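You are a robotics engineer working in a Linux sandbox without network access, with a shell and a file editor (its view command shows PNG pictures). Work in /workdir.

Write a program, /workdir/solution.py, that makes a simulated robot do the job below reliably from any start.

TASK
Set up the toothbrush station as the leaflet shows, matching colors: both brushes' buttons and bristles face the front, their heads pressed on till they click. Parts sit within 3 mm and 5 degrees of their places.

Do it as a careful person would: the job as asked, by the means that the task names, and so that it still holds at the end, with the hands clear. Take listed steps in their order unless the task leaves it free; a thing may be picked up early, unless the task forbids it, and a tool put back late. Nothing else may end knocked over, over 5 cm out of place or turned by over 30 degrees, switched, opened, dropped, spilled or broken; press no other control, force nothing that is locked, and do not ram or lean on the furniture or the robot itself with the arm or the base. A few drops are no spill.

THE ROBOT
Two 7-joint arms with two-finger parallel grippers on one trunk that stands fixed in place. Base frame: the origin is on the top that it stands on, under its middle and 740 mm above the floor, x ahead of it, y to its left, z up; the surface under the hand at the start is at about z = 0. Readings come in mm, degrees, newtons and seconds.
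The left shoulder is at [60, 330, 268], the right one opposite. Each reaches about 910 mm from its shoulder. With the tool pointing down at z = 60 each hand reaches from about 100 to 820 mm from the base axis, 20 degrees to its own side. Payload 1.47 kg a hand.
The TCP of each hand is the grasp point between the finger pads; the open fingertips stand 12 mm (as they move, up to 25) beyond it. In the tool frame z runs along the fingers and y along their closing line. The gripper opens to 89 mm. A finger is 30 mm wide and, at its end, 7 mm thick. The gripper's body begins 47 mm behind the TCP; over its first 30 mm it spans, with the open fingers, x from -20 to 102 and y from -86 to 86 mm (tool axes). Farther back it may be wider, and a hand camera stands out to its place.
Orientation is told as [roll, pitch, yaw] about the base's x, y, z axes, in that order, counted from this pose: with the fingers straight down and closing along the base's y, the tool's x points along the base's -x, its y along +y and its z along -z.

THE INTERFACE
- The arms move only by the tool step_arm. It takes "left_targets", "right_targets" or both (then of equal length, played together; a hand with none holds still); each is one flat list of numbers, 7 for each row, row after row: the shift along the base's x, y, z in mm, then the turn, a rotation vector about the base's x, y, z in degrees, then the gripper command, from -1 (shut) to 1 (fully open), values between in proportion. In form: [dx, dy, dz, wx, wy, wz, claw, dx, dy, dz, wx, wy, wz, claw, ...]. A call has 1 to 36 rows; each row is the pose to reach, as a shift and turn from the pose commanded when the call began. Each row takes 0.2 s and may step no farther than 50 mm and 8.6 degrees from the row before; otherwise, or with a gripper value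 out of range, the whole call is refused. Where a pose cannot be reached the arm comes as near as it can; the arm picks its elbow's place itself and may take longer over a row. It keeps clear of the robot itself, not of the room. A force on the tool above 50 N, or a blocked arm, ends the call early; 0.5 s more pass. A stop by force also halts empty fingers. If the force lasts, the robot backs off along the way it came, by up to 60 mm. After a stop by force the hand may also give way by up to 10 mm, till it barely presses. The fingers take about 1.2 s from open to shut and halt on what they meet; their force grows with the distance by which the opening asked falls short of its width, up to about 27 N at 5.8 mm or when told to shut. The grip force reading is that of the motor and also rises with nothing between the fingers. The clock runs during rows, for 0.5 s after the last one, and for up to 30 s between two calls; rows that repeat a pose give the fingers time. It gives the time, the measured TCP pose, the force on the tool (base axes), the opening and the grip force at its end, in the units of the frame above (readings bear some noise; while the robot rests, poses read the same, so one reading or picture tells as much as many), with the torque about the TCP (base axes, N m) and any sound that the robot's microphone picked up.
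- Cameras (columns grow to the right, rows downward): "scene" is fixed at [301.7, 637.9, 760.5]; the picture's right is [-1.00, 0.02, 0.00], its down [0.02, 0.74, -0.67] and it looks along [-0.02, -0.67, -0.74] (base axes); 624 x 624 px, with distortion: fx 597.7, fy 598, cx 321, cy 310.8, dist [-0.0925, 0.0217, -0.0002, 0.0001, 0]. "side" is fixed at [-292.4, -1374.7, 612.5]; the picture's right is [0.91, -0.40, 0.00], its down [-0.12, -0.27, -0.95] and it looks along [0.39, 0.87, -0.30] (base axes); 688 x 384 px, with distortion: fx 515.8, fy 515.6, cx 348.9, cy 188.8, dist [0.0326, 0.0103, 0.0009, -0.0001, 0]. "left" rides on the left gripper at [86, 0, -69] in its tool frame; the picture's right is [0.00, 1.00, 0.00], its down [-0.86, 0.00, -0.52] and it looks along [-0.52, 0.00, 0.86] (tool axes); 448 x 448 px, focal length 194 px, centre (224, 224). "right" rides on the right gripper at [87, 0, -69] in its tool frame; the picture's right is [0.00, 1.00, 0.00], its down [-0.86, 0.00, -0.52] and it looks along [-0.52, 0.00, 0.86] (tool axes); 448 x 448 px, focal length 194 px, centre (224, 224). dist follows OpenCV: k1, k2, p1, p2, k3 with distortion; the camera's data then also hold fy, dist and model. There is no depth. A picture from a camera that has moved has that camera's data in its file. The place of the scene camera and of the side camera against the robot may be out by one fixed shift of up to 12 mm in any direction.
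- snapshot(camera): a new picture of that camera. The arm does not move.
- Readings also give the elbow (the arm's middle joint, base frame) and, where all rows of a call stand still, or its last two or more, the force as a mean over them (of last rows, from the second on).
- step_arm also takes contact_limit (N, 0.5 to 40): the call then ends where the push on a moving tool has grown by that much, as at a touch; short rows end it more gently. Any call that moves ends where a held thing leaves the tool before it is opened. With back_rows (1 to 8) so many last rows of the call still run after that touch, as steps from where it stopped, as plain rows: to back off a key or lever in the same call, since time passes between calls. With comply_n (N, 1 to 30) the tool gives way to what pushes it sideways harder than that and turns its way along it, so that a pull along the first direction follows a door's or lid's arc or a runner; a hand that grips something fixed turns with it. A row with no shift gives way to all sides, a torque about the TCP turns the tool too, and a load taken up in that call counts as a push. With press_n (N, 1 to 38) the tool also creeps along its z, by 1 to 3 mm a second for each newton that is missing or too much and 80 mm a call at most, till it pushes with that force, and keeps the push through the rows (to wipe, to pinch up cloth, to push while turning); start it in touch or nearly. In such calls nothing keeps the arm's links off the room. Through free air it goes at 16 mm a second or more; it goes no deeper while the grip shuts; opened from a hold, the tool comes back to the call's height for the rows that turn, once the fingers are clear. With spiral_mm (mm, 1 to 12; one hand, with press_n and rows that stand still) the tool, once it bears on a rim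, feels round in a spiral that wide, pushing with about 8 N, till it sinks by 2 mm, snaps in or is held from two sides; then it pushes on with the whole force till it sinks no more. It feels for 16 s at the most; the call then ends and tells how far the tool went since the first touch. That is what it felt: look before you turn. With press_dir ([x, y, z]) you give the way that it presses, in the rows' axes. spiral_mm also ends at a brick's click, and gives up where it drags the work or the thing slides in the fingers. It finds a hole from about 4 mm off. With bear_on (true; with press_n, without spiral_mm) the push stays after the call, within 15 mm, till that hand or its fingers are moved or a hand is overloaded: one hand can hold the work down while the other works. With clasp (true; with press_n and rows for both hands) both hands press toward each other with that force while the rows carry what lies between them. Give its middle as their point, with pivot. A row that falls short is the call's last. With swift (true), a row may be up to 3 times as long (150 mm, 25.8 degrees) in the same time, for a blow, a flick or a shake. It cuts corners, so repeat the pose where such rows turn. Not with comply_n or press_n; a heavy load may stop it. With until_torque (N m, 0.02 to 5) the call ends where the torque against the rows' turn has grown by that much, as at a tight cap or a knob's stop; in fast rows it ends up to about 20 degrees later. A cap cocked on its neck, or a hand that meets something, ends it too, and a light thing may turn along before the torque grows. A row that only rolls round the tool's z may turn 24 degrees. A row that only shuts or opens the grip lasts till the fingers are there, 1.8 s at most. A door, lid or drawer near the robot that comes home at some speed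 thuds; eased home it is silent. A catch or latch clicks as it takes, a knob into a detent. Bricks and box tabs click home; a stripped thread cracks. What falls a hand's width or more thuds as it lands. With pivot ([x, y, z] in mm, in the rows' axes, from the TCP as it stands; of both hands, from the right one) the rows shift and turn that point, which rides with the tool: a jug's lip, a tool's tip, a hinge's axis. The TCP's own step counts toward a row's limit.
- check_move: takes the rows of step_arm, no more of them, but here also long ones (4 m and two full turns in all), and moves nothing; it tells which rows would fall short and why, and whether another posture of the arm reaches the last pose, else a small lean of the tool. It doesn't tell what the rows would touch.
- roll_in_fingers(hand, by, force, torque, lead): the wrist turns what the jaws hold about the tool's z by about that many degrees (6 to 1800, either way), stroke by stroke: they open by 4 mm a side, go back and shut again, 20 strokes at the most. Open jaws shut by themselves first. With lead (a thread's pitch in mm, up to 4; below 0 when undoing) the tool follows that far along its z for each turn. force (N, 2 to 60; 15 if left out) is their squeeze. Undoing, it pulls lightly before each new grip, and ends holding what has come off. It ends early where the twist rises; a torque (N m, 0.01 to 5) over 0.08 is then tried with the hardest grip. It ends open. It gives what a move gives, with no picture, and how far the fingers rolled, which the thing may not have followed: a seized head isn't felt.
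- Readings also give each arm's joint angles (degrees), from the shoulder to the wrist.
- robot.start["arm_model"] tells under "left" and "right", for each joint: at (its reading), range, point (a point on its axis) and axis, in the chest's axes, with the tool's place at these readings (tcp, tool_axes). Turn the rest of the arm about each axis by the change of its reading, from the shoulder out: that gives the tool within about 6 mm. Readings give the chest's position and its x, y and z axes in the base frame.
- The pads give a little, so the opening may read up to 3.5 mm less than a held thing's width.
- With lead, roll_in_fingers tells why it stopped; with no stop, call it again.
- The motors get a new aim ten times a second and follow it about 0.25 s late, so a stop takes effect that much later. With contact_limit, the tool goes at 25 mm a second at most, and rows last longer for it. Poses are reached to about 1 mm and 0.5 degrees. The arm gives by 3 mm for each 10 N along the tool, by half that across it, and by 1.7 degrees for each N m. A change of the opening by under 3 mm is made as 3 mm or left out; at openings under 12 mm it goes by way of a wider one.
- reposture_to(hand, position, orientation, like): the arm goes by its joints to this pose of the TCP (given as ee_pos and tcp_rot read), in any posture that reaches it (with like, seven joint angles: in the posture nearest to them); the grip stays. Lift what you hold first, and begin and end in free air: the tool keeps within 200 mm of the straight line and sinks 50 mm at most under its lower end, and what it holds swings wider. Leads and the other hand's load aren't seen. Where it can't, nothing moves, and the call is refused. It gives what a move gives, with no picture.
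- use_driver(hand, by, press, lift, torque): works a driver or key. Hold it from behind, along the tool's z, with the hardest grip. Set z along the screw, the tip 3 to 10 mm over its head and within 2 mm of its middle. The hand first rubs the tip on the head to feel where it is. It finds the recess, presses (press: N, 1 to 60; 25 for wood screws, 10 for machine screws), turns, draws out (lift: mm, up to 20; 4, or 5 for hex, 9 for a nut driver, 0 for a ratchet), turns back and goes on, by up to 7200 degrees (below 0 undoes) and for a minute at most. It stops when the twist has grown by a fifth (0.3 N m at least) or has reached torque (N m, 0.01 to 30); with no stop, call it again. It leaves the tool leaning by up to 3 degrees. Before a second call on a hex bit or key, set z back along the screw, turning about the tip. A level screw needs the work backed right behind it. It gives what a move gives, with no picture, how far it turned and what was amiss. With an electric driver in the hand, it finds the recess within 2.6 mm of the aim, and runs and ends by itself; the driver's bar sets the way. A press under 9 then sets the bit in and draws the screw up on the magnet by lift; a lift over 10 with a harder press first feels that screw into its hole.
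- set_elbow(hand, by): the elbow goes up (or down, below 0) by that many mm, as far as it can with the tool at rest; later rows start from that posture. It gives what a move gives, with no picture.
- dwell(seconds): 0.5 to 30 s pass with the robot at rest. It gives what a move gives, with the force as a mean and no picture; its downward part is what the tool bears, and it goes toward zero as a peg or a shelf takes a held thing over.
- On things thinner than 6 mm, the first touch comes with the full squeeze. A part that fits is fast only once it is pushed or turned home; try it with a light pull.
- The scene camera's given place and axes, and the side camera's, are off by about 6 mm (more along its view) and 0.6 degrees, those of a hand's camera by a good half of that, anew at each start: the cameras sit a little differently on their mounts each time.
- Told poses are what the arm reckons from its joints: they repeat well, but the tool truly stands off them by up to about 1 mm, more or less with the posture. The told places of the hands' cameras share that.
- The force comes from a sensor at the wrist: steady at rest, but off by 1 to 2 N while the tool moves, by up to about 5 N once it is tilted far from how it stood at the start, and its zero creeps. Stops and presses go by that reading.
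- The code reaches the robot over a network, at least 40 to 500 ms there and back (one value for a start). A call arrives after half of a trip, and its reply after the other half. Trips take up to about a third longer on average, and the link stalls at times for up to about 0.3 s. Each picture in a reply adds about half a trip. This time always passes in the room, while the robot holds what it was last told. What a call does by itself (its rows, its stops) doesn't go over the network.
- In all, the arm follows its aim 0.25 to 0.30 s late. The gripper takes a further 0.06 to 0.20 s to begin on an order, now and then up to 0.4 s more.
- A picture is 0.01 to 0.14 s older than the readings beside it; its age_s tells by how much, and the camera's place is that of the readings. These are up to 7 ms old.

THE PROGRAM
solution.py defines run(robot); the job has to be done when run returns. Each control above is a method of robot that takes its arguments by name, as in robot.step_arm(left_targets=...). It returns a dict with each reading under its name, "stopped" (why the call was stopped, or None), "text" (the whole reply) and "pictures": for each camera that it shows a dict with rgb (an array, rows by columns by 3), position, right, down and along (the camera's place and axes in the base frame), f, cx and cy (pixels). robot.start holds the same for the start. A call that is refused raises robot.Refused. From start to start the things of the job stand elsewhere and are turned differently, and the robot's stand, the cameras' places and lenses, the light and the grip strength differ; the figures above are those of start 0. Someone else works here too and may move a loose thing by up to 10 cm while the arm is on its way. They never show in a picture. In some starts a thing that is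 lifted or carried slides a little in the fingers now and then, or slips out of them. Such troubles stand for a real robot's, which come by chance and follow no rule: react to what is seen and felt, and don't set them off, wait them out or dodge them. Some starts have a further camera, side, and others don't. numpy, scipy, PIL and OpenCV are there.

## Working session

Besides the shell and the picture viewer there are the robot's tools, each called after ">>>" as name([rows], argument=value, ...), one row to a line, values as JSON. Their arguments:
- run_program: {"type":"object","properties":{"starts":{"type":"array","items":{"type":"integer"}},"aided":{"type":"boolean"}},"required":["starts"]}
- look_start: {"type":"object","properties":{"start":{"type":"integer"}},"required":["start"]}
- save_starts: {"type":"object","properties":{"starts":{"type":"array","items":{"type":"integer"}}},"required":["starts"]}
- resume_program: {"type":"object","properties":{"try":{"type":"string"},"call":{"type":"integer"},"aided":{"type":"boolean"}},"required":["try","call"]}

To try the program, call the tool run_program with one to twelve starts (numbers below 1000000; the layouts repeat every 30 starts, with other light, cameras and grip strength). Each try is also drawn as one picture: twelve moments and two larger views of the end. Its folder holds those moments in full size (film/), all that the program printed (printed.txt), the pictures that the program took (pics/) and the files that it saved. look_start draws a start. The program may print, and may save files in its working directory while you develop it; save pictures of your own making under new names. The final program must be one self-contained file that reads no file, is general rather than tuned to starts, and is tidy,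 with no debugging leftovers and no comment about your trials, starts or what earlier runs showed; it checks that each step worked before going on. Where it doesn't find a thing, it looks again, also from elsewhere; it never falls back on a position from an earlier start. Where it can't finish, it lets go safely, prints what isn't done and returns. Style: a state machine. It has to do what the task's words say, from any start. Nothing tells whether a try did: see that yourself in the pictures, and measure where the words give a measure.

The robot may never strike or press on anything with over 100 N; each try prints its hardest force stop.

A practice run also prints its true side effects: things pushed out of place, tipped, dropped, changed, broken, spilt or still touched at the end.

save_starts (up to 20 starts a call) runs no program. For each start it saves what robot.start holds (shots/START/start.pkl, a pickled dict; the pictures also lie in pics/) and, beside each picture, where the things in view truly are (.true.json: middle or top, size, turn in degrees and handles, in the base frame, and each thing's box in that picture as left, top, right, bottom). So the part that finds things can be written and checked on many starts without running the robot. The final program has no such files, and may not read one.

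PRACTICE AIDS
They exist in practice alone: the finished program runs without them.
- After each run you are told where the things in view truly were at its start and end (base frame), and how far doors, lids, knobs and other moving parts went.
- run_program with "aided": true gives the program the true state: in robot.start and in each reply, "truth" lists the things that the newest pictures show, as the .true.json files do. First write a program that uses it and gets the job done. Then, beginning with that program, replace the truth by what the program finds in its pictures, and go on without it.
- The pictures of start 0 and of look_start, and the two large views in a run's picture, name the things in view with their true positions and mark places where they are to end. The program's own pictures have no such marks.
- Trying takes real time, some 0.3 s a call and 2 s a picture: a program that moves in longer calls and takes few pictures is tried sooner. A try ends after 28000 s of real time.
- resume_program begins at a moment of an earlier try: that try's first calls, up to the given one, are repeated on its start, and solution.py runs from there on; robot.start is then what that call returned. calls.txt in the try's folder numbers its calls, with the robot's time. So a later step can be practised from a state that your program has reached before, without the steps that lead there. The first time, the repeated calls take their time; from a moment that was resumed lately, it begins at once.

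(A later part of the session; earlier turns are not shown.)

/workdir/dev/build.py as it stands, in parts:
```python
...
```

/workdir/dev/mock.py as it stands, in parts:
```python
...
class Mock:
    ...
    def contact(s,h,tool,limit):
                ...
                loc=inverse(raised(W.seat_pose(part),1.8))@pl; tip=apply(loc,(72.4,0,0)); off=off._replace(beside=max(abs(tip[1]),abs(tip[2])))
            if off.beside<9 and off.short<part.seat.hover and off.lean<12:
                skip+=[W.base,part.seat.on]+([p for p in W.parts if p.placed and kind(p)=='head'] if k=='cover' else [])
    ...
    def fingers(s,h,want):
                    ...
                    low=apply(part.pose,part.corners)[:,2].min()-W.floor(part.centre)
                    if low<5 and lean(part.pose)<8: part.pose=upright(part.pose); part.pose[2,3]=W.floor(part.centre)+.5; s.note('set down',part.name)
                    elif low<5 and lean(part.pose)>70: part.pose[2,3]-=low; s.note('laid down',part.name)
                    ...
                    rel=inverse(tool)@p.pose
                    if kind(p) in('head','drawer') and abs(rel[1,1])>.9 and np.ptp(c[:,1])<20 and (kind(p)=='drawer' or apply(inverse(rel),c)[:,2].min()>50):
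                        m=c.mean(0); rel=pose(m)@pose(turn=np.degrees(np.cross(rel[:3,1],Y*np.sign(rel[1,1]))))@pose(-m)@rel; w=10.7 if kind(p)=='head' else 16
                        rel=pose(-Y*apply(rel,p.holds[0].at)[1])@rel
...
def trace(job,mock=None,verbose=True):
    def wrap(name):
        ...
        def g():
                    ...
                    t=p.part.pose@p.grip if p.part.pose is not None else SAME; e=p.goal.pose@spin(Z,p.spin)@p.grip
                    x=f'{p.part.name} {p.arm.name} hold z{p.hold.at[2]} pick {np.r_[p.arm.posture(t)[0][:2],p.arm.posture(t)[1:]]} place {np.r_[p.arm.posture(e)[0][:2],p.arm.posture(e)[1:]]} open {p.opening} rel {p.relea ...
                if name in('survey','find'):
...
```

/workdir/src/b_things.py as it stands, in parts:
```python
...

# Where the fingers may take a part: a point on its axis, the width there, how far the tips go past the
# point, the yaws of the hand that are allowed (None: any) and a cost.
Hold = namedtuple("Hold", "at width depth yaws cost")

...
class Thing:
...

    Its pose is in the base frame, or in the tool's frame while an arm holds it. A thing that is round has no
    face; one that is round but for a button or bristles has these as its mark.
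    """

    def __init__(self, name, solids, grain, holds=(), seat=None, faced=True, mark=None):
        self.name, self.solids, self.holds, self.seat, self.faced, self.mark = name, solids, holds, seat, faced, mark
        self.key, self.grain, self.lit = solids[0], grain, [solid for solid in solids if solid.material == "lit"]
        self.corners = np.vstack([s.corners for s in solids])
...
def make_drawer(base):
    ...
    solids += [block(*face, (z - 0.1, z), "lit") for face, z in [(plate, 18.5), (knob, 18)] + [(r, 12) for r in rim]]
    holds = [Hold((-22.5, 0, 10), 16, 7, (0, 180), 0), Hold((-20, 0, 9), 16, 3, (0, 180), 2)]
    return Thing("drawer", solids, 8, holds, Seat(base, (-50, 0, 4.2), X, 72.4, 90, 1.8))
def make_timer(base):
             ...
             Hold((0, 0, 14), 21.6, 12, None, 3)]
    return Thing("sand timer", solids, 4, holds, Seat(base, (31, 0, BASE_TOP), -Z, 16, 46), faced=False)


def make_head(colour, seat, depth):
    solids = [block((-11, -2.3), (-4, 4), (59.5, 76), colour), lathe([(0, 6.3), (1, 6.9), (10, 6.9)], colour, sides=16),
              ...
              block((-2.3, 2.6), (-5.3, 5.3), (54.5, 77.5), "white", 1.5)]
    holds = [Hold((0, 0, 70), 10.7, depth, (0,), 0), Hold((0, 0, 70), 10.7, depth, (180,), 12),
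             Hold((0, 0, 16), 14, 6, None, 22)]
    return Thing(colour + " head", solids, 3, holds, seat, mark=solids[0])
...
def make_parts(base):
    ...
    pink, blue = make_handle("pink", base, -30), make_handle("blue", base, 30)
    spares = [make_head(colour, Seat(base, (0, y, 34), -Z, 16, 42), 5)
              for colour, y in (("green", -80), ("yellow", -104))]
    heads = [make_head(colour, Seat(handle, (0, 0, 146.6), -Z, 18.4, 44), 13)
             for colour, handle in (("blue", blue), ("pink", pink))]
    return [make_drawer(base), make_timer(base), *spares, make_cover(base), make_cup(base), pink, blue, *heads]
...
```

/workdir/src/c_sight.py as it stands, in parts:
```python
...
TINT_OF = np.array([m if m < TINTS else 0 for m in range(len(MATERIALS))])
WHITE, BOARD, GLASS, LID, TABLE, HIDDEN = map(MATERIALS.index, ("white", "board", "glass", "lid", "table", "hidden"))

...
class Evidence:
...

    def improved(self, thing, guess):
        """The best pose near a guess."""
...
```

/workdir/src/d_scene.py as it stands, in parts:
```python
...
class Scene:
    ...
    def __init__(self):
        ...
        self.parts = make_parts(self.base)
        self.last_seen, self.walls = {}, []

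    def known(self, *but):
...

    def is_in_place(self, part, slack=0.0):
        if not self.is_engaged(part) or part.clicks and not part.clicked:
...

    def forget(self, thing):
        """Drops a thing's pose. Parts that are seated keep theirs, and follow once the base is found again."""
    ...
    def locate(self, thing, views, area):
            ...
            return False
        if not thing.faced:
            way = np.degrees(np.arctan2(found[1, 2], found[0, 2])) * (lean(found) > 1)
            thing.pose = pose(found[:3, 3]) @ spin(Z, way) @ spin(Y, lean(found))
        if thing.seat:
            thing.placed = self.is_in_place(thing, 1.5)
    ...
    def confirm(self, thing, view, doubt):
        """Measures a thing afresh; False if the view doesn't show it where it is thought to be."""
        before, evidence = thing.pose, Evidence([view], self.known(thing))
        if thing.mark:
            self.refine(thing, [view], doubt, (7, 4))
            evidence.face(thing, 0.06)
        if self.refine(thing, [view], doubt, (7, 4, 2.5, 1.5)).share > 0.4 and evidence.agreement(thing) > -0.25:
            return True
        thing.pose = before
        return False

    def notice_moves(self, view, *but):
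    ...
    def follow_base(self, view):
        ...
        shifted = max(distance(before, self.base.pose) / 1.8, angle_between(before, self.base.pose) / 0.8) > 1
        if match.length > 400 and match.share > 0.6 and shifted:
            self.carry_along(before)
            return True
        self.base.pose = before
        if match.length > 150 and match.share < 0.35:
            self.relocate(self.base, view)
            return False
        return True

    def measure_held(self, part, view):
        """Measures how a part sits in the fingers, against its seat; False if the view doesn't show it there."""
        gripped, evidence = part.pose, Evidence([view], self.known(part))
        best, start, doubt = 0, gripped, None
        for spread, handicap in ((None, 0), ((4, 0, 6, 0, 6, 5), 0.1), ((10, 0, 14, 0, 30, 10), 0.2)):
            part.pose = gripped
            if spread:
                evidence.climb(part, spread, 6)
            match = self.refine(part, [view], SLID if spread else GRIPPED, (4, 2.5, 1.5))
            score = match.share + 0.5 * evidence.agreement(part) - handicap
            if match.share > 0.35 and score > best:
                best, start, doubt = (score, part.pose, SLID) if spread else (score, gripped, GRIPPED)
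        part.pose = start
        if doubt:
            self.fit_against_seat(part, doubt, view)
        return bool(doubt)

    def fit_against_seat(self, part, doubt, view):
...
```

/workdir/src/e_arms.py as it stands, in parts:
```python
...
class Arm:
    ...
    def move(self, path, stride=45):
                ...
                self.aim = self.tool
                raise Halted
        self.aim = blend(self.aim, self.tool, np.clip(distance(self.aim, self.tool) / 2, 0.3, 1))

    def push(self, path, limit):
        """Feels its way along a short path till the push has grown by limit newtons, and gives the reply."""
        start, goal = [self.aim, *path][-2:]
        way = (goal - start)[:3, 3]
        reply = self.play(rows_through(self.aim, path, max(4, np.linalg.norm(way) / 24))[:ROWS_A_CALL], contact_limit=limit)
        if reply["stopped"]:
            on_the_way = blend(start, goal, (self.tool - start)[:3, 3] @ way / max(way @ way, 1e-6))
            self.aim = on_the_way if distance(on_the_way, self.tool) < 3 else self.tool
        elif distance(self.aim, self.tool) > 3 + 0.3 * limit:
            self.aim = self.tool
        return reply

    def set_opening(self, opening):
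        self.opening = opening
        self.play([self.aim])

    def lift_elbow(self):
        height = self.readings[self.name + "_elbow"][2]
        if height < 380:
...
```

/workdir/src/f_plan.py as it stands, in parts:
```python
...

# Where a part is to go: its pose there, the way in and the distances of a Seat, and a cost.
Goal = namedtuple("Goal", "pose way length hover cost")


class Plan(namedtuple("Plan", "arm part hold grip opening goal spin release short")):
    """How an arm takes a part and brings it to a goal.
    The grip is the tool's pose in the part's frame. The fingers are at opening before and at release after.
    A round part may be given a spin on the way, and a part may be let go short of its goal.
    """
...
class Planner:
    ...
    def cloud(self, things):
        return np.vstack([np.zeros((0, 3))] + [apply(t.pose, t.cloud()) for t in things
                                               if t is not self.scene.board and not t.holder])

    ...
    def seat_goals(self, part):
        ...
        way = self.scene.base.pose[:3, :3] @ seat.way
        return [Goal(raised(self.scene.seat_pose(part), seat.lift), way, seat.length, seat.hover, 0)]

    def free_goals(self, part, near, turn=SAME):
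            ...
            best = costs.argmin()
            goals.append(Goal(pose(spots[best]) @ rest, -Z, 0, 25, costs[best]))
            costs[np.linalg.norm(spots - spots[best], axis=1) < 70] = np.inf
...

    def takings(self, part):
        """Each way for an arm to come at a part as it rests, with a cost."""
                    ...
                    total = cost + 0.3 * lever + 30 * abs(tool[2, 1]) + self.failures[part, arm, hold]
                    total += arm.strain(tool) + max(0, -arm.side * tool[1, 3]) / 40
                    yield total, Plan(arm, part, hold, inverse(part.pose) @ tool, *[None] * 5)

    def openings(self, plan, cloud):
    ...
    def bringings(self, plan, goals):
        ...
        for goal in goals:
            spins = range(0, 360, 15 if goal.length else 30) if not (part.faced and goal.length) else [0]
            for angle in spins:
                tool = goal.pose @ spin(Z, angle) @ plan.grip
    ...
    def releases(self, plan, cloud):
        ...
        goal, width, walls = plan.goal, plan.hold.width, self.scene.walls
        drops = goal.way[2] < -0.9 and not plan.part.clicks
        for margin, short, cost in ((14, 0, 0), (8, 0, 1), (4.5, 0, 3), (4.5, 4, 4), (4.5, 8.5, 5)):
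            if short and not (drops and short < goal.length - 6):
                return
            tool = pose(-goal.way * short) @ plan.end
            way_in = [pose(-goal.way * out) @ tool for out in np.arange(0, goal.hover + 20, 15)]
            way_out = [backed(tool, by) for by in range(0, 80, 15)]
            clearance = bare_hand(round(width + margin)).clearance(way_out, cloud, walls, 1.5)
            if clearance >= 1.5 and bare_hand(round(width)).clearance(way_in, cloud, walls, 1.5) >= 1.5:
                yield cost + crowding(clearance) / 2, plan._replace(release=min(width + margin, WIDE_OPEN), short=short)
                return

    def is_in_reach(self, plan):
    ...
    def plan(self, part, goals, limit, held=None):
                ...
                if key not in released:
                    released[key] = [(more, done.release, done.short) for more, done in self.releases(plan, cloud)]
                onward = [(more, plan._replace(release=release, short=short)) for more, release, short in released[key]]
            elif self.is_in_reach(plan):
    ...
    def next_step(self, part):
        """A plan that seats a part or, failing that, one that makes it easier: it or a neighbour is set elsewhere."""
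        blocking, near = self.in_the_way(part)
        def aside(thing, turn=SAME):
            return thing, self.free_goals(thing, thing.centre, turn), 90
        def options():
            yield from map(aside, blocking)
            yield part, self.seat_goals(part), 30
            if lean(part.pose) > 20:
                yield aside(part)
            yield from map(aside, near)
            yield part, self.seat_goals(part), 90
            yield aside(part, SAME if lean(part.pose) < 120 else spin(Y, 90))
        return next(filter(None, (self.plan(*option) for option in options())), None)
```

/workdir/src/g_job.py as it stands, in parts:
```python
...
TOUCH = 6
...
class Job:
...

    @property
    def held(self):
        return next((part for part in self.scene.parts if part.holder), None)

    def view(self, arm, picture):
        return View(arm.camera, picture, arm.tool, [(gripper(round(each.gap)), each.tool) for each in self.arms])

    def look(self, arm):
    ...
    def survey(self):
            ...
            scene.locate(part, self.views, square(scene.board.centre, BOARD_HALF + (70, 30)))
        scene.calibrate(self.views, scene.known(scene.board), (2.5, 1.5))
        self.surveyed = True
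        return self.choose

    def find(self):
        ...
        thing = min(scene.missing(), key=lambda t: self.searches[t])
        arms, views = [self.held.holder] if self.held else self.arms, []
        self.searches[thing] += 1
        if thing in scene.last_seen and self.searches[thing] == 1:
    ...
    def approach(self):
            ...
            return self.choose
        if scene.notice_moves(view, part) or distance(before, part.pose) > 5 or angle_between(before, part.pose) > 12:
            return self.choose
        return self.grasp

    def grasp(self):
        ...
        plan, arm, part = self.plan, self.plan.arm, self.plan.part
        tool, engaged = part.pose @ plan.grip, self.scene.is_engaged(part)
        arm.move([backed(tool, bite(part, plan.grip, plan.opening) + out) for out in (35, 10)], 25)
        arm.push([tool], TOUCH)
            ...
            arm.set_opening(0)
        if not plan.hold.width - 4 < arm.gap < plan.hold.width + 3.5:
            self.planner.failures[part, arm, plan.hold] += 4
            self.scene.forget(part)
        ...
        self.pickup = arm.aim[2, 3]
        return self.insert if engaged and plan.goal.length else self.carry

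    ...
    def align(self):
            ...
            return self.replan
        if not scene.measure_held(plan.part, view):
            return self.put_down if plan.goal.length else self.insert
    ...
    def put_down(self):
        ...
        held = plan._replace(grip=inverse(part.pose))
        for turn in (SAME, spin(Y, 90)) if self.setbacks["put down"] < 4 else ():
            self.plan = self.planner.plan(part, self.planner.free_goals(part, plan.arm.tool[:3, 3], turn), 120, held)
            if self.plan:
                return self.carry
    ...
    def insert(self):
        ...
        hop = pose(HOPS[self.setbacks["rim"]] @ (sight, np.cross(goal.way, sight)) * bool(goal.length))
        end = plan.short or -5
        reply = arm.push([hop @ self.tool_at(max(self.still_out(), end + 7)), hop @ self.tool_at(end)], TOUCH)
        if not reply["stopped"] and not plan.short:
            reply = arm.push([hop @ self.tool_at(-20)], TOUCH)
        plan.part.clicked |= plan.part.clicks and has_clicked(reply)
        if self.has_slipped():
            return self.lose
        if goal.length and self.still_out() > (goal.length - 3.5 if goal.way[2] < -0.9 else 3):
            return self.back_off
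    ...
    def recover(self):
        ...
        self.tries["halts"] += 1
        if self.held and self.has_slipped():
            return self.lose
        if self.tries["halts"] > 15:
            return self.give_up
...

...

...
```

View /tmp/m.png

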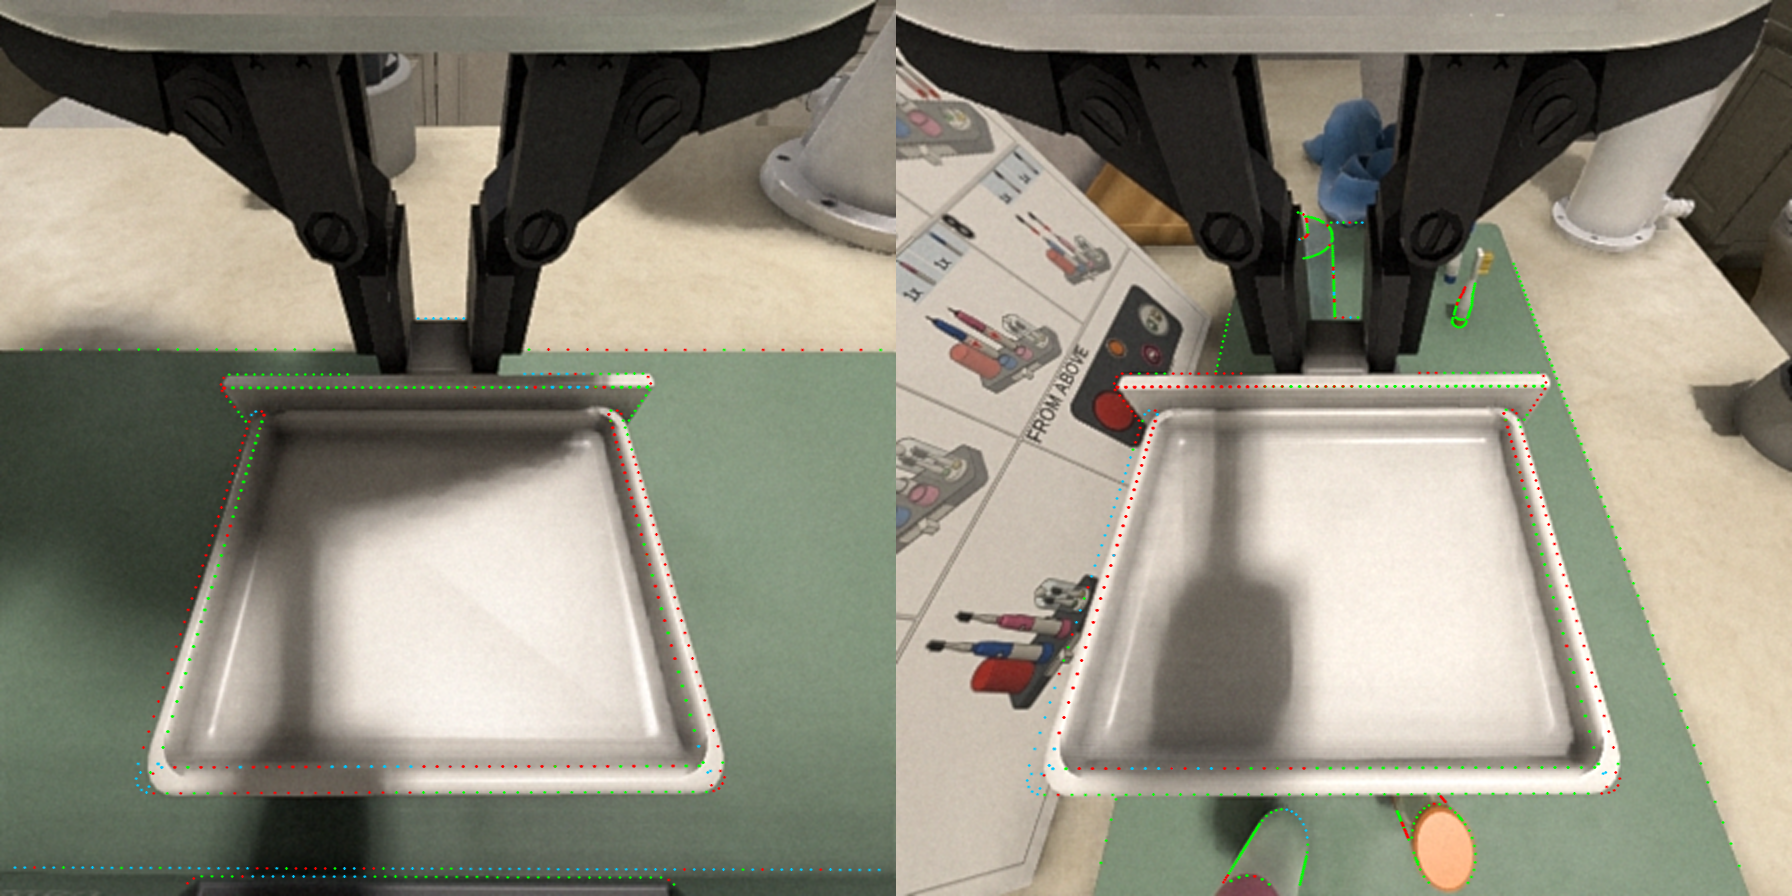

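```bash
cd /workdir/dev; cp -r ../src /tmp/src_017; cat > /tmp/e1.py <<'E'
from ed import edit
B='/workdir/src/b_things.py'; D='/workdir/src/d_scene.py'; A='/workdir/src/e_arms.py'; P='/workdir/src/f_plan.py'; J='/workdir/src/g_job.py'
edit(B,
('''# point, the yaws of the hand that are allowed (None: any) and a cost.
Hold = namedtuple("Hold", "at width depth yaws cost")''','''# point, the yaws of the hand that are allowed (None: any), a cost, and whether the pads square it by flat faces.
Hold = namedtuple("Hold", "at width depth yaws cost flat", defaults=[False])'''),
('a point on its axis, the width there','a point midway between them, the width there'),
('''    holds = [Hold((-22.5, 0, 10), 16, 7, (0, 180), 0), Hold((-20, 0, 9), 16, 3, (0, 180), 2)]''',
 '''    holds = [Hold((-22.5, 0, 10), 16, 7, (0, 180), 0, True), Hold((-20, 0, 9), 16, 3, (0, 180), 2, True)]'''),
('def make_head(colour, seat, depth):','def make_head(colour, seat):'),
('''    holds = [Hold((0, 0, 70), 10.7, depth, (0,), 0), Hold((0, 0, 70), 10.7, depth, (180,), 12),
             Hold((0, 0, 16), 14, 6, None, 22)]''','''    holds = [Hold((-4.2, 0, 68), 14, 11, (90, -90), 0, True), Hold((0, 0, 16), 14, 6, None, 32)]'''),
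('''    spares = [make_head(colour, Seat(base, (0, y, 34), -Z, 16, 42), 5)
              for colour, y in (("green", -80), ("yellow", -104))]
    heads = [make_head(colour, Seat(handle, (0, 0, 146.6), -Z, 18.4, 44), 13)
''','''    spares = [make_head(colour, Seat(base, (0, y, 34), -Z, 16, 42)) for colour, y in (("yellow", -104), ("green", -80))]
    heads = [make_head(colour, Seat(handle, (0, 0, 146.6), -Z, 18.4, 44))
'''),
('''    face; one that is round but for a button or bristles has these as its mark.
    """

    def __init__(self, name, solids, grain, holds=(), seat=None, faced=True, mark=None):
        self.name, self.solids, self.holds, self.seat, self.faced, self.mark = name, solids, holds, seat, faced, mark
''','''    face; one that is round but for a button or bristles has these as its mark. Sand marks a timer's lower end.
    """

    def __init__(self, name, solids, grain, holds=(), seat=None, faced=True, mark=None, sand=None):
        self.name, self.solids, self.holds, self.seat = name, solids, holds, seat
        self.faced, self.mark, self.sand = faced, mark, sand
'''),
('''    @property
    def centre(self):''','''    @property
    def slides(self):
        """Whether it goes into its seat from the side."""
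        return not self.seat.way[2]

    @property
    def centre(self):'''),
('''-Z, 16, 46), faced=False)''','''-Z, 16, 46), faced=False, sand=16 * Z)'''),
)
edit('/workdir/src/c_sight.py',
('''    def improved(self, thing, guess):''','''    def right_end(self, thing):
        """Turns a lying timer end over end if its sand shows at the other end."""
        poses = thing.pose, thing.pose @ pose(2 * thing.middle) @ spin(Y, 180)
        warmth = 0
        for view in self.views:
            pixels = view.pixels(apply(inverse(view.pose), [apply(place, thing.sand) for place in poses]))
            if (view.cast(pixels, [thing])[1] == TUBE).all() and ((pixels > 0) & (pixels < view.size)).all():
                warmth += np.diff(colour_features(view.colours(pixels)) @ (0, 1, -1))[0]
        thing.pose = poses[int(warmth > 0)]

    def improved(self, thing, guess):'''),
('''WHITE, BOARD, GLASS, LID, TABLE, HIDDEN = map(MATERIALS.index, ("white", "board", "glass", "lid", "table", "hidden"))''',
 '''WHITE, BOARD, GLASS, LID, TUBE, TABLE, HIDDEN = map(MATERIALS.index, "white board glass lid tube table hidden".split())'''),
)
edit(D,
('''        self.last_seen, self.walls = {}, []
''','''        self.last_seen, self.walls, self.pegs = {}, [], []
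'''),
('''    def is_in_place(self, part, slack=0.0):''','''    def stage_pose(self, part):
        """Where a part that slides in is first laid on the board, before its slot."""
        return self.seat_pose(part) @ pose(-part.seat.way * part.seat.hover - Z * part.seat.at[2])

    def is_staged(self, part):
        stage = self.stage_pose(part)
        return part.slides and distance(part.pose, stage) < 9 and angle_between(part.pose, stage) < 6

    def is_in_place(self, part, slack=0.0):'''),
('''        if not thing.faced:
            way = np.degrees(np.arctan2(found[1, 2], found[0, 2])) * (lean(found) > 1)
            thing.pose = pose(found[:3, 3]) @ spin(Z, way) @ spin(Y, lean(found))
''','''        if thing.sand is not None and lean(found) > 120:
            thing.pose = found @ pose(2 * thing.middle) @ spin(Y, 180)
        elif thing.sand is not None and lean(found) > 60:
            evidence.right_end(thing)
        if not thing.faced:
            tilt, way = lean(thing.pose), np.degrees(np.arctan2(thing.pose[1, 2], thing.pose[0, 2]))
            thing.pose = pose(thing.pose[:3, 3]) @ spin(Z, way * (tilt > 1)) @ spin(Y, tilt)
'''),
('''        """Measures a thing afresh; False if the view doesn't show it where it is thought to be."""
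''','''        """Measures a thing afresh; False if the view doesn't show it where it is thought to be.

        A mark near the axis tells little of a small spin, so such a spin is believed only in part.
        """
'''),
('''        if self.refine(thing, [view], doubt, (7, 4, 2.5, 1.5)).share > 0.4 and evidence.agreement(thing) > -0.25:
            return True
        thing.pose = before
        return False
''','''        if self.refine(thing, [view], doubt, (7, 4, 2.5, 1.5)).share < 0.4 or evidence.agreement(thing) < -0.25:
            thing.pose = before
            return False
        if thing.mark:
            spun, noise = lean_and_yaw(inverse(before) @ thing.pose)[1], 40 / thing.mark.middle[0]
            thing.pose = thing.pose @ spin(Z, -spun * noise ** 2 / (spun ** 2 + noise ** 2))
        return True
'''),
('''        if match.length > 400 and match.share > 0.6 and shifted:
            self.carry_along(before)
            return True
        self.base.pose = before
        if match.length > 150 and match.share < 0.35:
            self.relocate(self.base, view)
            return False
        return True

    def measure_held(self, part, view):
''','''        if match.length > 400 and match.share > 0.6 and shifted:
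            self.carry_along(before)
            return True
        self.base.pose = before
        if match.length < 150 or match.share > 0.6:
            return True
        seems_gone = Evidence([view], self.known(self.base)).agreement(self.base) < -0.2
        if not self.relocate(self.base, view) and not seems_gone:
            self.base.pose = before
        return self.base.pose is not None and distance(before, self.base.pose) < 5

    def measure_held(self, part, hold, view):
'''),
('''            part.pose = gripped
            if spread:
                evidence.climb(part, spread, 6)
            match = self.refine(part, [view], SLID if spread else GRIPPED, (4, 2.5, 1.5))
            score = match.share + 0.5 * evidence.agreement(part) - handicap
            if match.share > 0.35 and score > best:
                best, start, doubt = (score, part.pose, SLID) if spread else (score, gripped, GRIPPED)
''','''            part.pose, trial = gripped, twist * (SLID if spread else GRIPPED)
            if spread:
                evidence.climb(part, twist * spread, 6)
            match = self.refine(part, [view], trial, (4, 2.5, 1.5))
            score = match.share + 0.5 * evidence.agreement(part) - handicap
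            if match.share > 0.35 and score > best:
                best, start, doubt = score, part.pose if spread else gripped, trial
'''),
('''        best, start, doubt = 0, gripped, None
''','''        best, start, doubt, twist = 0, gripped, None, np.r_[np.ones(5), 0.03 if hold.flat else 1]
'''),
('''        if doubt:
            self.fit_against_seat(part, doubt, view)
        return bool(doubt)
''','''        if best:
            self.fit_against_seat(part, doubt, view)
        return best > 0
'''),
)
edit(A,
('''                raise Halted
        self.aim = blend(self.aim, self.tool, np.clip(distance(self.aim, self.tool) / 2, 0.3, 1))

    def push(self, path, limit):
        """Feels its way along a short path till the push has grown by limit newtons, and gives the reply."""
        start, goal = [self.aim, *path][-2:]
        way = (goal - start)[:3, 3]
        reply = self.play(rows_through(self.aim, path, max(4, np.linalg.norm(way) / 24))[:ROWS_A_CALL], contact_limit=limit)
''','''                raise Halted
        self.take_stock()

    def take_stock(self):
        """With nothing pushing on the tool, it stands where it was sent."""
        self.aim = blend(self.aim, self.tool, np.clip(distance(self.aim, self.tool) / 2, 0.3, 1))

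    def push(self, path, limit, stride=4):
        """Feels its way along a short path till the push has grown by limit newtons, and gives the reply."""
        start, goal = [self.aim, *path][-2:]
        way = (goal - start)[:3, 3]
        rows = rows_through(self.aim, path, max(stride, np.linalg.norm(way) / 24))
        reply = self.play(rows[:ROWS_A_CALL], contact_limit=limit)
'''),
('''        self.opening = opening
        self.play([self.aim])
''','''        self.opening = opening
        self.play([self.aim])
        if opening:
            self.take_stock()
'''),
)
edit(P,
('''"arm part hold grip opening goal spin release short")):''','''"arm part hold grip opening goal spin release")):'''),
('''    A round part may be given a spin on the way, and a part may be let go short of its goal.''','''    A part may be given a spin on the way.'''),
('''# Where a part is to go: its pose there, the way in and the distances of a Seat, and a cost.
Goal = namedtuple("Goal", "pose way length hover cost")''','''# Where a part is to go: its pose there, the way in and the distances of a Seat, a cost and the spins allowed.
Goal = namedtuple("Goal", "pose way length hover cost spins")'''),
('''        return np.vstack([np.zeros((0, 3))] + [apply(t.pose, t.cloud()) for t in things
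                                               if t is not self.scene.board and not t.holder])''',
 '''        clouds = [apply(t.pose, t.cloud()) for t in things if t is not self.scene.board and not t.holder]
        return np.vstack([np.zeros((0, 3)), *clouds, *(peg + Z * z for peg in self.scene.pegs for z in range(0, 15, 3))])'''),
('''        return [Goal(raised(self.scene.seat_pose(part), seat.lift), way, seat.length, seat.hover, 0)]
''','''        spins = [0] if part.faced else range(0, 360, 15)
        return [Goal(raised(self.scene.seat_pose(part), seat.lift), way, seat.length, seat.hover, 0, spins)]

    def stage_goals(self, part):
        return [Goal(self.scene.stage_pose(part), -Z, 0, 20, 0, [0])]
'''),
('''            goals.append(Goal(pose(spots[best]) @ rest, -Z, 0, 25, costs[best]))''',
 '''            goals.append(Goal(pose(spots[best]) @ rest, -Z, 0, 25, costs[best], [0] if lean(turn) else range(0, 360, 30)))'''),
('''    def takings(self, part):''','''    def lying_goals(self, part, near):
        """Free places to lay a part down with its top toward the robot: from there it is easily stood up."""
        place = part.holder.tool @ part.pose if part.holder else part.pose
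        roll = np.degrees(np.arctan2(place[2, 1], -place[2, 0])) * (45 < lean(place) < 135) * part.faced
        return [goal for way in (180, 150, 210) for goal in self.free_goals(part, near, spin(Z, way) @ spin(Y, 90) @ spin(Z, roll))]

    def takings(self, part):'''),
('''*[None] * 5)''','''*[None] * 4)'''),
('''            spins = range(0, 360, 15 if goal.length else 30) if not (part.faced and goal.length) else [0]
            for angle in spins:''','''            for angle in goal.spins:'''),
('''        drops = goal.way[2] < -0.9 and not plan.part.clicks
        for margin, short, cost in ((14, 0, 0), (8, 0, 1), (4.5, 0, 3), (4.5, 4, 4), (4.5, 8.5, 5)):
            if short and not (drops and short < goal.length - 6):
                return
            tool = pose(-goal.way * short) @ plan.end
            way_in = [pose(-goal.way * out) @ tool for out in np.arange(0, goal.hover + 20, 15)]
            way_out = [backed(tool, by) for by in range(0, 80, 15)]
            clearance = bare_hand(round(width + margin)).clearance(way_out, cloud, walls, 1.5)
            if clearance >= 1.5 and bare_hand(round(width)).clearance(way_in, cloud, walls, 1.5) >= 1.5:
                yield cost + crowding(clearance) / 2, plan._replace(release=min(width + margin, WIDE_OPEN), short=short)
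                return
''','''        way_in = [pose(-goal.way * out) @ plan.end for out in np.arange(0, goal.hover + 20, 15)]
        way_out = [backed(plan.end, by) for by in range(0, 80, 15)]
        own = apply(inverse(plan.grip), plan.part.cloud())
        own = apply(plan.end, own[abs(own[:, 1]) > width / 2 + 1])
        for margin, cost in ((14, 0), (20, 1), (8, 2)):
            hand = bare_hand(round(width + margin))
            clearance = hand.clearance(way_out, cloud, walls, 1.5)
            if min(clearance, hand.clearance(way_out, own), bare_hand(round(width)).clearance(way_in, cloud, walls)) >= 1.5:
                yield cost + crowding(clearance) / 2, plan._replace(release=min(width + margin, WIDE_OPEN))
                return
'''),
('''                    released[key] = [(more, done.release, done.short) for more, done in self.releases(plan, cloud)]
                onward = [(more, plan._replace(release=release, short=short)) for more, release, short in released[key]]''',
 '''                    released[key] = [(more, done.release) for more, done in self.releases(plan, cloud)]
                onward = [(more, plan._replace(release=release)) for more, release in released[key]]'''),
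('''        blocking, near = self.in_the_way(part)
        def aside(thing, turn=SAME):
            return thing, self.free_goals(thing, thing.centre, turn), 90
        def options():
            yield from map(aside, blocking)
            yield part, self.seat_goals(part), 30
            if lean(part.pose) > 20:
                yield aside(part)
            yield from map(aside, near)
            yield part, self.seat_goals(part), 90
            yield aside(part, SAME if lean(part.pose) < 120 else spin(Y, 90))
''','''        blocking, near = self.in_the_way(part)
        ready = not part.slides or self.scene.is_staged(part) or self.scene.is_engaged(part)
        goals = self.seat_goals(part) if ready else self.stage_goals(part)

        def aside(thing):
            return thing, self.free_goals(thing, thing.centre), 120

        def options():
            yield from map(aside, blocking)
            yield part, goals, 30
            if lean(part.pose) > 20:
                yield aside(part)
                yield part, self.lying_goals(part, part.centre), 120
            yield from map(aside, near)
            yield part, goals, 90
            yield aside(part)

'''),
)
edit(J,
('''        scene.calibrate(self.views, scene.known(scene.board), (2.5, 1.5))
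''','''        scene.calibrate(self.views, scene.known(scene.board), (2.5, 1.5))
        scene.pegs = [part.pose[:3, 3] for part in scene.known() if part.name.endswith("head")]
'''),
('''        arms, views = [self.held.holder] if self.held else self.arms, []
''','''        arms = [arm for arm in self.arms if not self.held or arm is not self.held.holder]
'''),
('''        if scene.notice_moves(view, part) or distance(before, part.pose) > 5 or angle_between(before, part.pose) > 12:
            return self.choose
        return self.grasp
''','''        shifted = distance(before, part.pose) > 5 or angle_between(before, part.pose) > 12
        if not scene.follow_base(view) or scene.notice_moves(view, part, scene.base) or shifted:
            return self.choose
        if scene.is_staged(part):
            part.pose = pose((*part.pose[:2, 3], scene.base.pose[2, 3])) @ upright(pose(-part.pose[:3, 3]) @ part.pose)
        return self.grasp
'''),
('''        tool, engaged = part.pose @ plan.grip, self.scene.is_engaged(part)
''','''        tool, ready = part.pose @ plan.grip, self.scene.is_engaged(part) or self.scene.is_staged(part)
'''),
('''        if not plan.hold.width - 4 < arm.gap < plan.hold.width + 3.5:
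''','''        if abs(arm.gap - plan.hold.width) > (min(0.9 + 0.2 * self.planner.failures[part, arm, plan.hold], 4) if plan.hold.flat else 4):
'''),
('''        return self.insert if engaged and plan.goal.length else self.carry''','''        return self.insert if ready and plan.goal.length else self.carry'''),
('''scene.measure_held(plan.part, view)''','''scene.measure_held(plan.part, plan.hold, view)'''),
('''        for turn in (SAME, spin(Y, 90)) if self.setbacks["put down"] < 4 else ():
            self.plan = self.planner.plan(part, self.planner.free_goals(part, plan.arm.tool[:3, 3], turn), 120, held)
''','''        for goals in (self.planner.free_goals, self.planner.lying_goals) if self.setbacks["put down"] < 4 else ():
            self.plan = self.planner.plan(part, goals(part, plan.arm.tool[:3, 3]), 120, held)
'''),
('''        end = plan.short or -5
        reply = arm.push([hop @ self.tool_at(max(self.still_out(), end + 7)), hop @ self.tool_at(end)], TOUCH)
        if not reply["stopped"] and not plan.short:
            reply = arm.push([hop @ self.tool_at(-20)], TOUCH)
''','''        start, reply = max(self.still_out(), 2), {"stopped": None}
        if plan.part.slides and start > goal.length > 0:
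            arm.move([hop @ self.tool_at(start), hop @ self.tool_at(min(start, goal.length + 8))], 10)
            start = goal.length - 10
            reply = arm.push([hop @ self.tool_at(start)], TOUCH / 2, 1)
        for stretch in ((start, -5), (-20,)):
            if not reply["stopped"]:
                reply = arm.push([hop @ self.tool_at(out) for out in stretch], TOUCH)
'''),
('''(goal.length - 3.5 if goal.way[2] < -0.9 else 3)''','''(3 if plan.part.slides else goal.length - 3.5)'''),
('''        if self.held and self.has_slipped():
            return self.lose
''','''        if self.held:
            with suppress(self.robot.Refused):
                self.plan.arm.set_opening(0)
            if self.has_slipped():
                return self.lose
'''),
('''        for view in self.views_round(arm, scene.base.centre, [(-170, 0, 250, 10, -25)]):
            if scene.follow_base(view):
                scene.notice_moves(view, scene.base)
''','''        for view in self.views_round(arm, scene.base.centre, [(-170, 0, 250, 10, -25)]):
            if scene.follow_base(view):
                scene.notice_moves(view, scene.base)
                for part in scene.parts:
                    if part.placed and scene.is_bare(part) and scene.confirm(part, view, SEATED):
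                        part.placed = scene.is_in_place(part, 1.5)
'''),
)
edit(D,('''    def forget(self, thing):''','''    def is_bare(self, part):
        """Whether a part is not under the cover."""
        covers = [t for t in self.known(part) if t.key.material == "lid"]
        return all(np.linalg.norm((cover.centre - part.centre)[:2]) > 25 for cover in covers)

    def forget(self, thing):'''))
E
python /tmp/e1.py 2>&1 | tail; PYTHONPATH=/workdir/dev python /tmp/e1.py 2>&1 | tail -3; sed -i 's/ short {p.short}//' rec.py mock.py; sed -n '220,260p' mock.py; cat ed.py
```

```text
Traceback (most recent call last):
  File "/tmp/e1.py", line 1, in <module>
    from ed import edit
ModuleNotFoundError: No module named 'ed'
if __name__=='__main__':
    starts=eval(sys.argv[1]); one=isinstance(starts,int); flags=sys.argv[2] if len(sys.argv)>2 else ''; seed=int(sys.argv[3]) if len(sys.argv)>3 else 0
    for st in [starts] if one else starts:
        t0=time.process_time(); m=Mock(st,flags,seed,one); job=Job(m); trace(job,m,one)
        try: job.run()
        except Exception:
            import traceback; traceback.print_exc()
        print('START',st,flags,seed,'BAD' if m.verdict() else 'ok',m.verdict(),'sim %.0f pics %d calls %d cpu %.0f'%(m.t,m.pics,m.ncalls,time.process_time()-t0-m.spent),'' if one else m.log,flush=True)
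def edit(p,*pairs):
    p=p if p.startswith('/') else '/workdir/'+p
    s=open(p).read()
    for a,b in pairs:
        assert s.count(a)==1,(p,a,s.count(a)); s=s.replace(a,b)
    open(p,'w').write(s)
```

```bash
cd /workdir/dev; cat > /tmp/e2.py <<'E'
from ed import edit
edit('src/d_scene.py',('''        stage = self.stage_pose(part)
        return part.slides and distance(part.pose, stage) < 9 and angle_between(part.pose, stage) < 6
''','''        if not part.slides or self.base.pose is None:
            return False
        return distance(part.pose, self.stage_pose(part)) < 9 and angle_between(part.pose, self.stage_pose(part)) < 6
'''))
edit('dev/mock.py',('''                    if kind(p) in('head','drawer') and abs(rel[1,1])>.9 and np.ptp(c[:,1])<20 and (kind(p)=='drawer' or apply(inverse(rel),c)[:,2].min()>50):
                        m=c.mean(0); rel=pose(m)@pose(turn=np.degrees(np.cross(rel[:3,1],Y*np.sign(rel[1,1]))))@pose(-m)@rel; w=10.7 if kind(p)=='head' else 16''',
'''                    ax=int(kind(p)=='drawer')
                    if kind(p) in('head','drawer') and abs(rel[1,ax])>.985 and np.ptp(c[:,1])<20 and (kind(p)=='drawer' or apply(inverse(rel),c)[:,2].min()>50):
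                        m=c.mean(0); rel=pose(m)@pose(turn=np.degrees(np.cross(rel[:3,ax],Y*np.sign(rel[1,ax]))))@pose(-m)@rel; w=14.1 if kind(p)=='head' else 16'''),
('''part.pose=upright(part.pose); part.pose[2,3]=W.floor(part.centre)+.5''','''part.pose=upright(part.pose); part.pose[2,3]=W.floor(part.centre)+.6'''),
("if off.beside<9 and off.short<part.seat.hover and off.lean<12:","if off.beside<9 and off.short<(part.seat.length+4 if k=='drawer' else part.seat.hover) and off.lean<12:"))
E
PYTHONPATH=. python /tmp/e2.py; OMP_NUM_THREADS=1 python mock.py 0 2>&1 | cut -c1-200 | grep -v -E ' (approach|grasp|carry|align|release) '
```

```text
    0 find_station  0.6s 
   39 survey     9.4s base:0.1 drawer:0.2 sand timer:0.7 yellow head:0.1 green head:0.2 cover:0.3 cup:0.3 pink handle:0.3 blue handle:0.3 blue head:0.1 pink head:0.3
   45 choose     0.3s drawer right hold z10 pick [  -0.    -6.9 -130.   211.4  428.1] place [ -0.    0.   -0.   67.3 249.9] open 32 rel 30 ASIDE
   65 insert     0.0s 
      MOCK set down drawer
   68 verify     0.2s 
   69 choose     0.1s drawer right hold z10 pick [  -0.    -0.1 -180.   247.6  250.2] place [  -0.     0.  -180.   234.3  294.4] open 32 rel 30 SEAT
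   93 insert     0.0s 
   97 verify     0.2s 
  103 choose     0.4s sand timer left hold z68 pick [  0.1  -0.   75.   81.4 317.2] place [ -0.    0.   -0.   48.4 415. ] open 37.6 rel 35.6 SEAT
  123 insert     0.0s 
  126 verify     0.2s 
  131 choose     0.1s yellow head right hold z68 pick [-10.    0.  -90.  131.6 161.5] place [-10.    0.  -90.  130.4 316.1] open 30 rel 28 SEAT
  147 insert     0.0s 
  151 verify     0.2s 
  151 choose     0.1s green head right hold z68 pick [   0.    -0.  -270.7  293.   199.8] place [  -0.     0.  -270.   307.8  301.6] open 30 rel 28 SEAT
  173 insert     0.0s 
  176 verify     0.2s 
  177 choose     0.4s cover right hold z104 pick [  0.1   0.1 -15.   25.  304.7] place [ -0.    0.   -0.   35.9 311. ] open 33.5 rel 31.5 SEAT
  203 insert     0.0s 
  206 verify     0.2s 
  210 choose     0.7s cup left hold z68 pick [ -5.    8.7  30.   20.5 156.3] place [ -2.6   9.7  15.   52.7 356.1] open 69.5 rel 67.5 SEAT
  229 insert     0.0s 
  232 verify     0.1s 
  233 choose     0.1s pink handle left hold z128 pick [ -0.   -0.  -10.7  17.4 311.8] place [ -0.    0.   15.   70.3 426.6] open 40.4 rel 38.4 SEAT
  252 insert     0.0s 
  256 verify     0.1s 
  256 choose     0.2s blue handle left hold z128 pick [  0.   -0.   49.9  65.6 284.5] place [ -0.    0.   30.   80.7 382.3] open 40.4 rel 38.4 SEAT
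  276 insert     0.0s 
  279 verify     0.2s 
  284 choose     0.1s blue head right hold z68 pick [ -18.8    7.  -110.6  141.2  169.8] place [-20.    0.  -90.  147.6 490.8] open 30 rel 28 SEAT
  303 insert     0.0s 
  304 press      0.0s 
  308 verify     0.2s 
  308 choose     0.1s pink head right hold z68 pick [  -0.    -0.1 -245.8  252.4  182.7] place [  -0.     0.  -270.   315.5  387.3] open 30 rel 28 SEAT
  330 insert     0.0s 
  331 press      0.0s 
  335 verify     0.1s 
  335 choose     0.0s pink head right hold z68 pick [  -0.1    0.  -270.1  315.6  388.3] place [  -0.     0.  -270.   315.5  387.3] open 30 rel 28 SEAT
  345 inspect    0.5s 
The toothbrush station is set up.
  349 finish     0.0s 
START 0  0 ok [] sim 349 pics 41 calls 112 cpu 20 
```

```bash
cd /workdir/dev; cat > /tmp/e2.py <<'E'
from ed import edit
edit('src/f_plan.py',('''                    total += arm.strain(tool) + max(0, -arm.side * tool[1, 3]) / 40
''','''                    total += arm.strain(tool) + max(0, -arm.side * tool[1, 3]) / 40
                    total += abs(arm.posture(tool)[1] - arm.posture(arm.aim)[1]) / 200
'''))
E
PYTHONPATH=. python /tmp/e2.py; (OMP_NUM_THREADS=1 python mock.py "range(0,15)" > /tmp/mock_a.txt 2>&1 &  OMP_NUM_THREADS=1 python mock.py "range(15,30)" > /tmp/mock_b.txt 2>&1; wait); cat /tmp/mock_a.txt /tmp/mock_b.txt | grep -v 'is set up' | cut -c1-420
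```

```text
START 0  0 ok [] sim 330 pics 41 calls 109 cpu 19 ['set down drawer']
START 1  0 ok [] sim 320 pics 41 calls 108 cpu 19 ['set down drawer']
START 2  0 ok [] sim 341 pics 44 calls 116 cpu 21 ['set down drawer', 'set down cover']
START 3  0 ok [] sim 325 pics 41 calls 108 cpu 20 ['set down drawer']
START 4  0 ok [] sim 327 pics 43 calls 113 cpu 20 ['set down drawer']
START 5  0 ok [] sim 367 pics 49 calls 118 cpu 25 ['set down drawer']
START 6  0 ok [] sim 349 pics 44 calls 117 cpu 23 ['set down drawer', 'set down cover']
START 7  0 ok [] sim 339 pics 44 calls 114 cpu 22 ['set down drawer', 'set down blue handle']
START 8  0 ok [] sim 365 pics 49 calls 119 cpu 25 ['set down drawer']
START 9  0 ok [] sim 320 pics 41 calls 108 cpu 20 ['set down drawer']
START 10  0 ok [] sim 364 pics 49 calls 118 cpu 25 ['set down drawer']
START 11  0 ok [] sim 321 pics 41 calls 108 cpu 18 ['set down drawer']
START 12  0 ok [] sim 335 pics 44 calls 111 cpu 22 ['set down drawer']
START 13  0 ok [] sim 322 pics 41 calls 108 cpu 19 ['set down drawer']
START 14  0 ok [] sim 363 pics 49 calls 118 cpu 23 ['set down drawer']
START 15  0 ok [] sim 316 pics 41 calls 106 cpu 20 ['set down drawer']
START 16  0 ok [] sim 361 pics 49 calls 118 cpu 24 ['set down drawer']
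START 17  0 ok [] sim 330 pics 41 calls 109 cpu 20 ['set down drawer']
START 18  0 ok [] sim 355 pics 44 calls 119 cpu 23 ['set down drawer', 'laid down cup']
START 19  0 ok [] sim 330 pics 41 calls 109 cpu 21 ['set down drawer']
START 20  0 ok [] sim 350 pics 44 calls 116 cpu 22 ['set down drawer', 'set down cover']
Not in place: drawer, sand timer, yellow head, green head, cover, cup, pink handle, blue handle, blue head, pink head
START 21  0 BAD [('drawer', array([174.5, 166.5,   9. ,  29. ])), ('sand timer', array([-26.,  75.,   0.,   0.])), ('yellow head', array([-34. , 153.7,   0. ,   0. ])), ('green head', array([-34. , 126.5,   0. ,   0. ])), ('cover', array([-26. , 120.7,   0. ,   0. ])), ('cup', array([-26. , 299.7,   0. ,   0. ])), ('pink handle', array([-26. , 225.1,   0. ,  25. ])), ('blue handle', array([-26. , 244.9,   0. ,  20. ]
START 22  0 ok [] sim 364 pics 49 calls 118 cpu 23 ['set down drawer']
START 23  0 ok [] sim 343 pics 44 calls 116 cpu 22 ['set down drawer', 'set down blue handle']
START 24  0 ok [] sim 338 pics 44 calls 114 cpu 23 ['set down drawer', 'set down blue handle']
START 25  0 ok [] sim 323 pics 41 calls 108 cpu 20 ['set down drawer']
START 26  0 ok [] sim 322 pics 41 calls 108 cpu 19 ['set down drawer']
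START 27  0 ok [] sim 324 pics 41 calls 108 cpu 21 ['set down drawer']
START 28  0 ok [] sim 364 pics 49 calls 118 cpu 23 ['set down drawer']
START 29  0 ok [] sim 570 pics 87 calls 170 cpu 48 ['set down sand timer', 'set down drawer']
```

```bash
cd /workdir/dev; python build.py; cat > lg.sh <<'E'
#!/bin/bash
# compact log of a run
grep -v ' picture ' /workdir/runs/$1/printed.txt | grep -v 'lim None' | grep -v set_elbow | grep -v -E ' (CARRY|RELEASE) ' | sed -e 's/stopped in row \([0-9]*\) ([a-z]* hand): the force.*/TOUCH\1/' -e 's/ elb [0-9]* J7 [-0-9]*//' -e 's/ | base err [^|]*lean [0-9./]* *\(|\|$\)/ \1/' | cut -c1-${2:-200}
E
chmod +x lg.sh
```

```text
1866 lines
```

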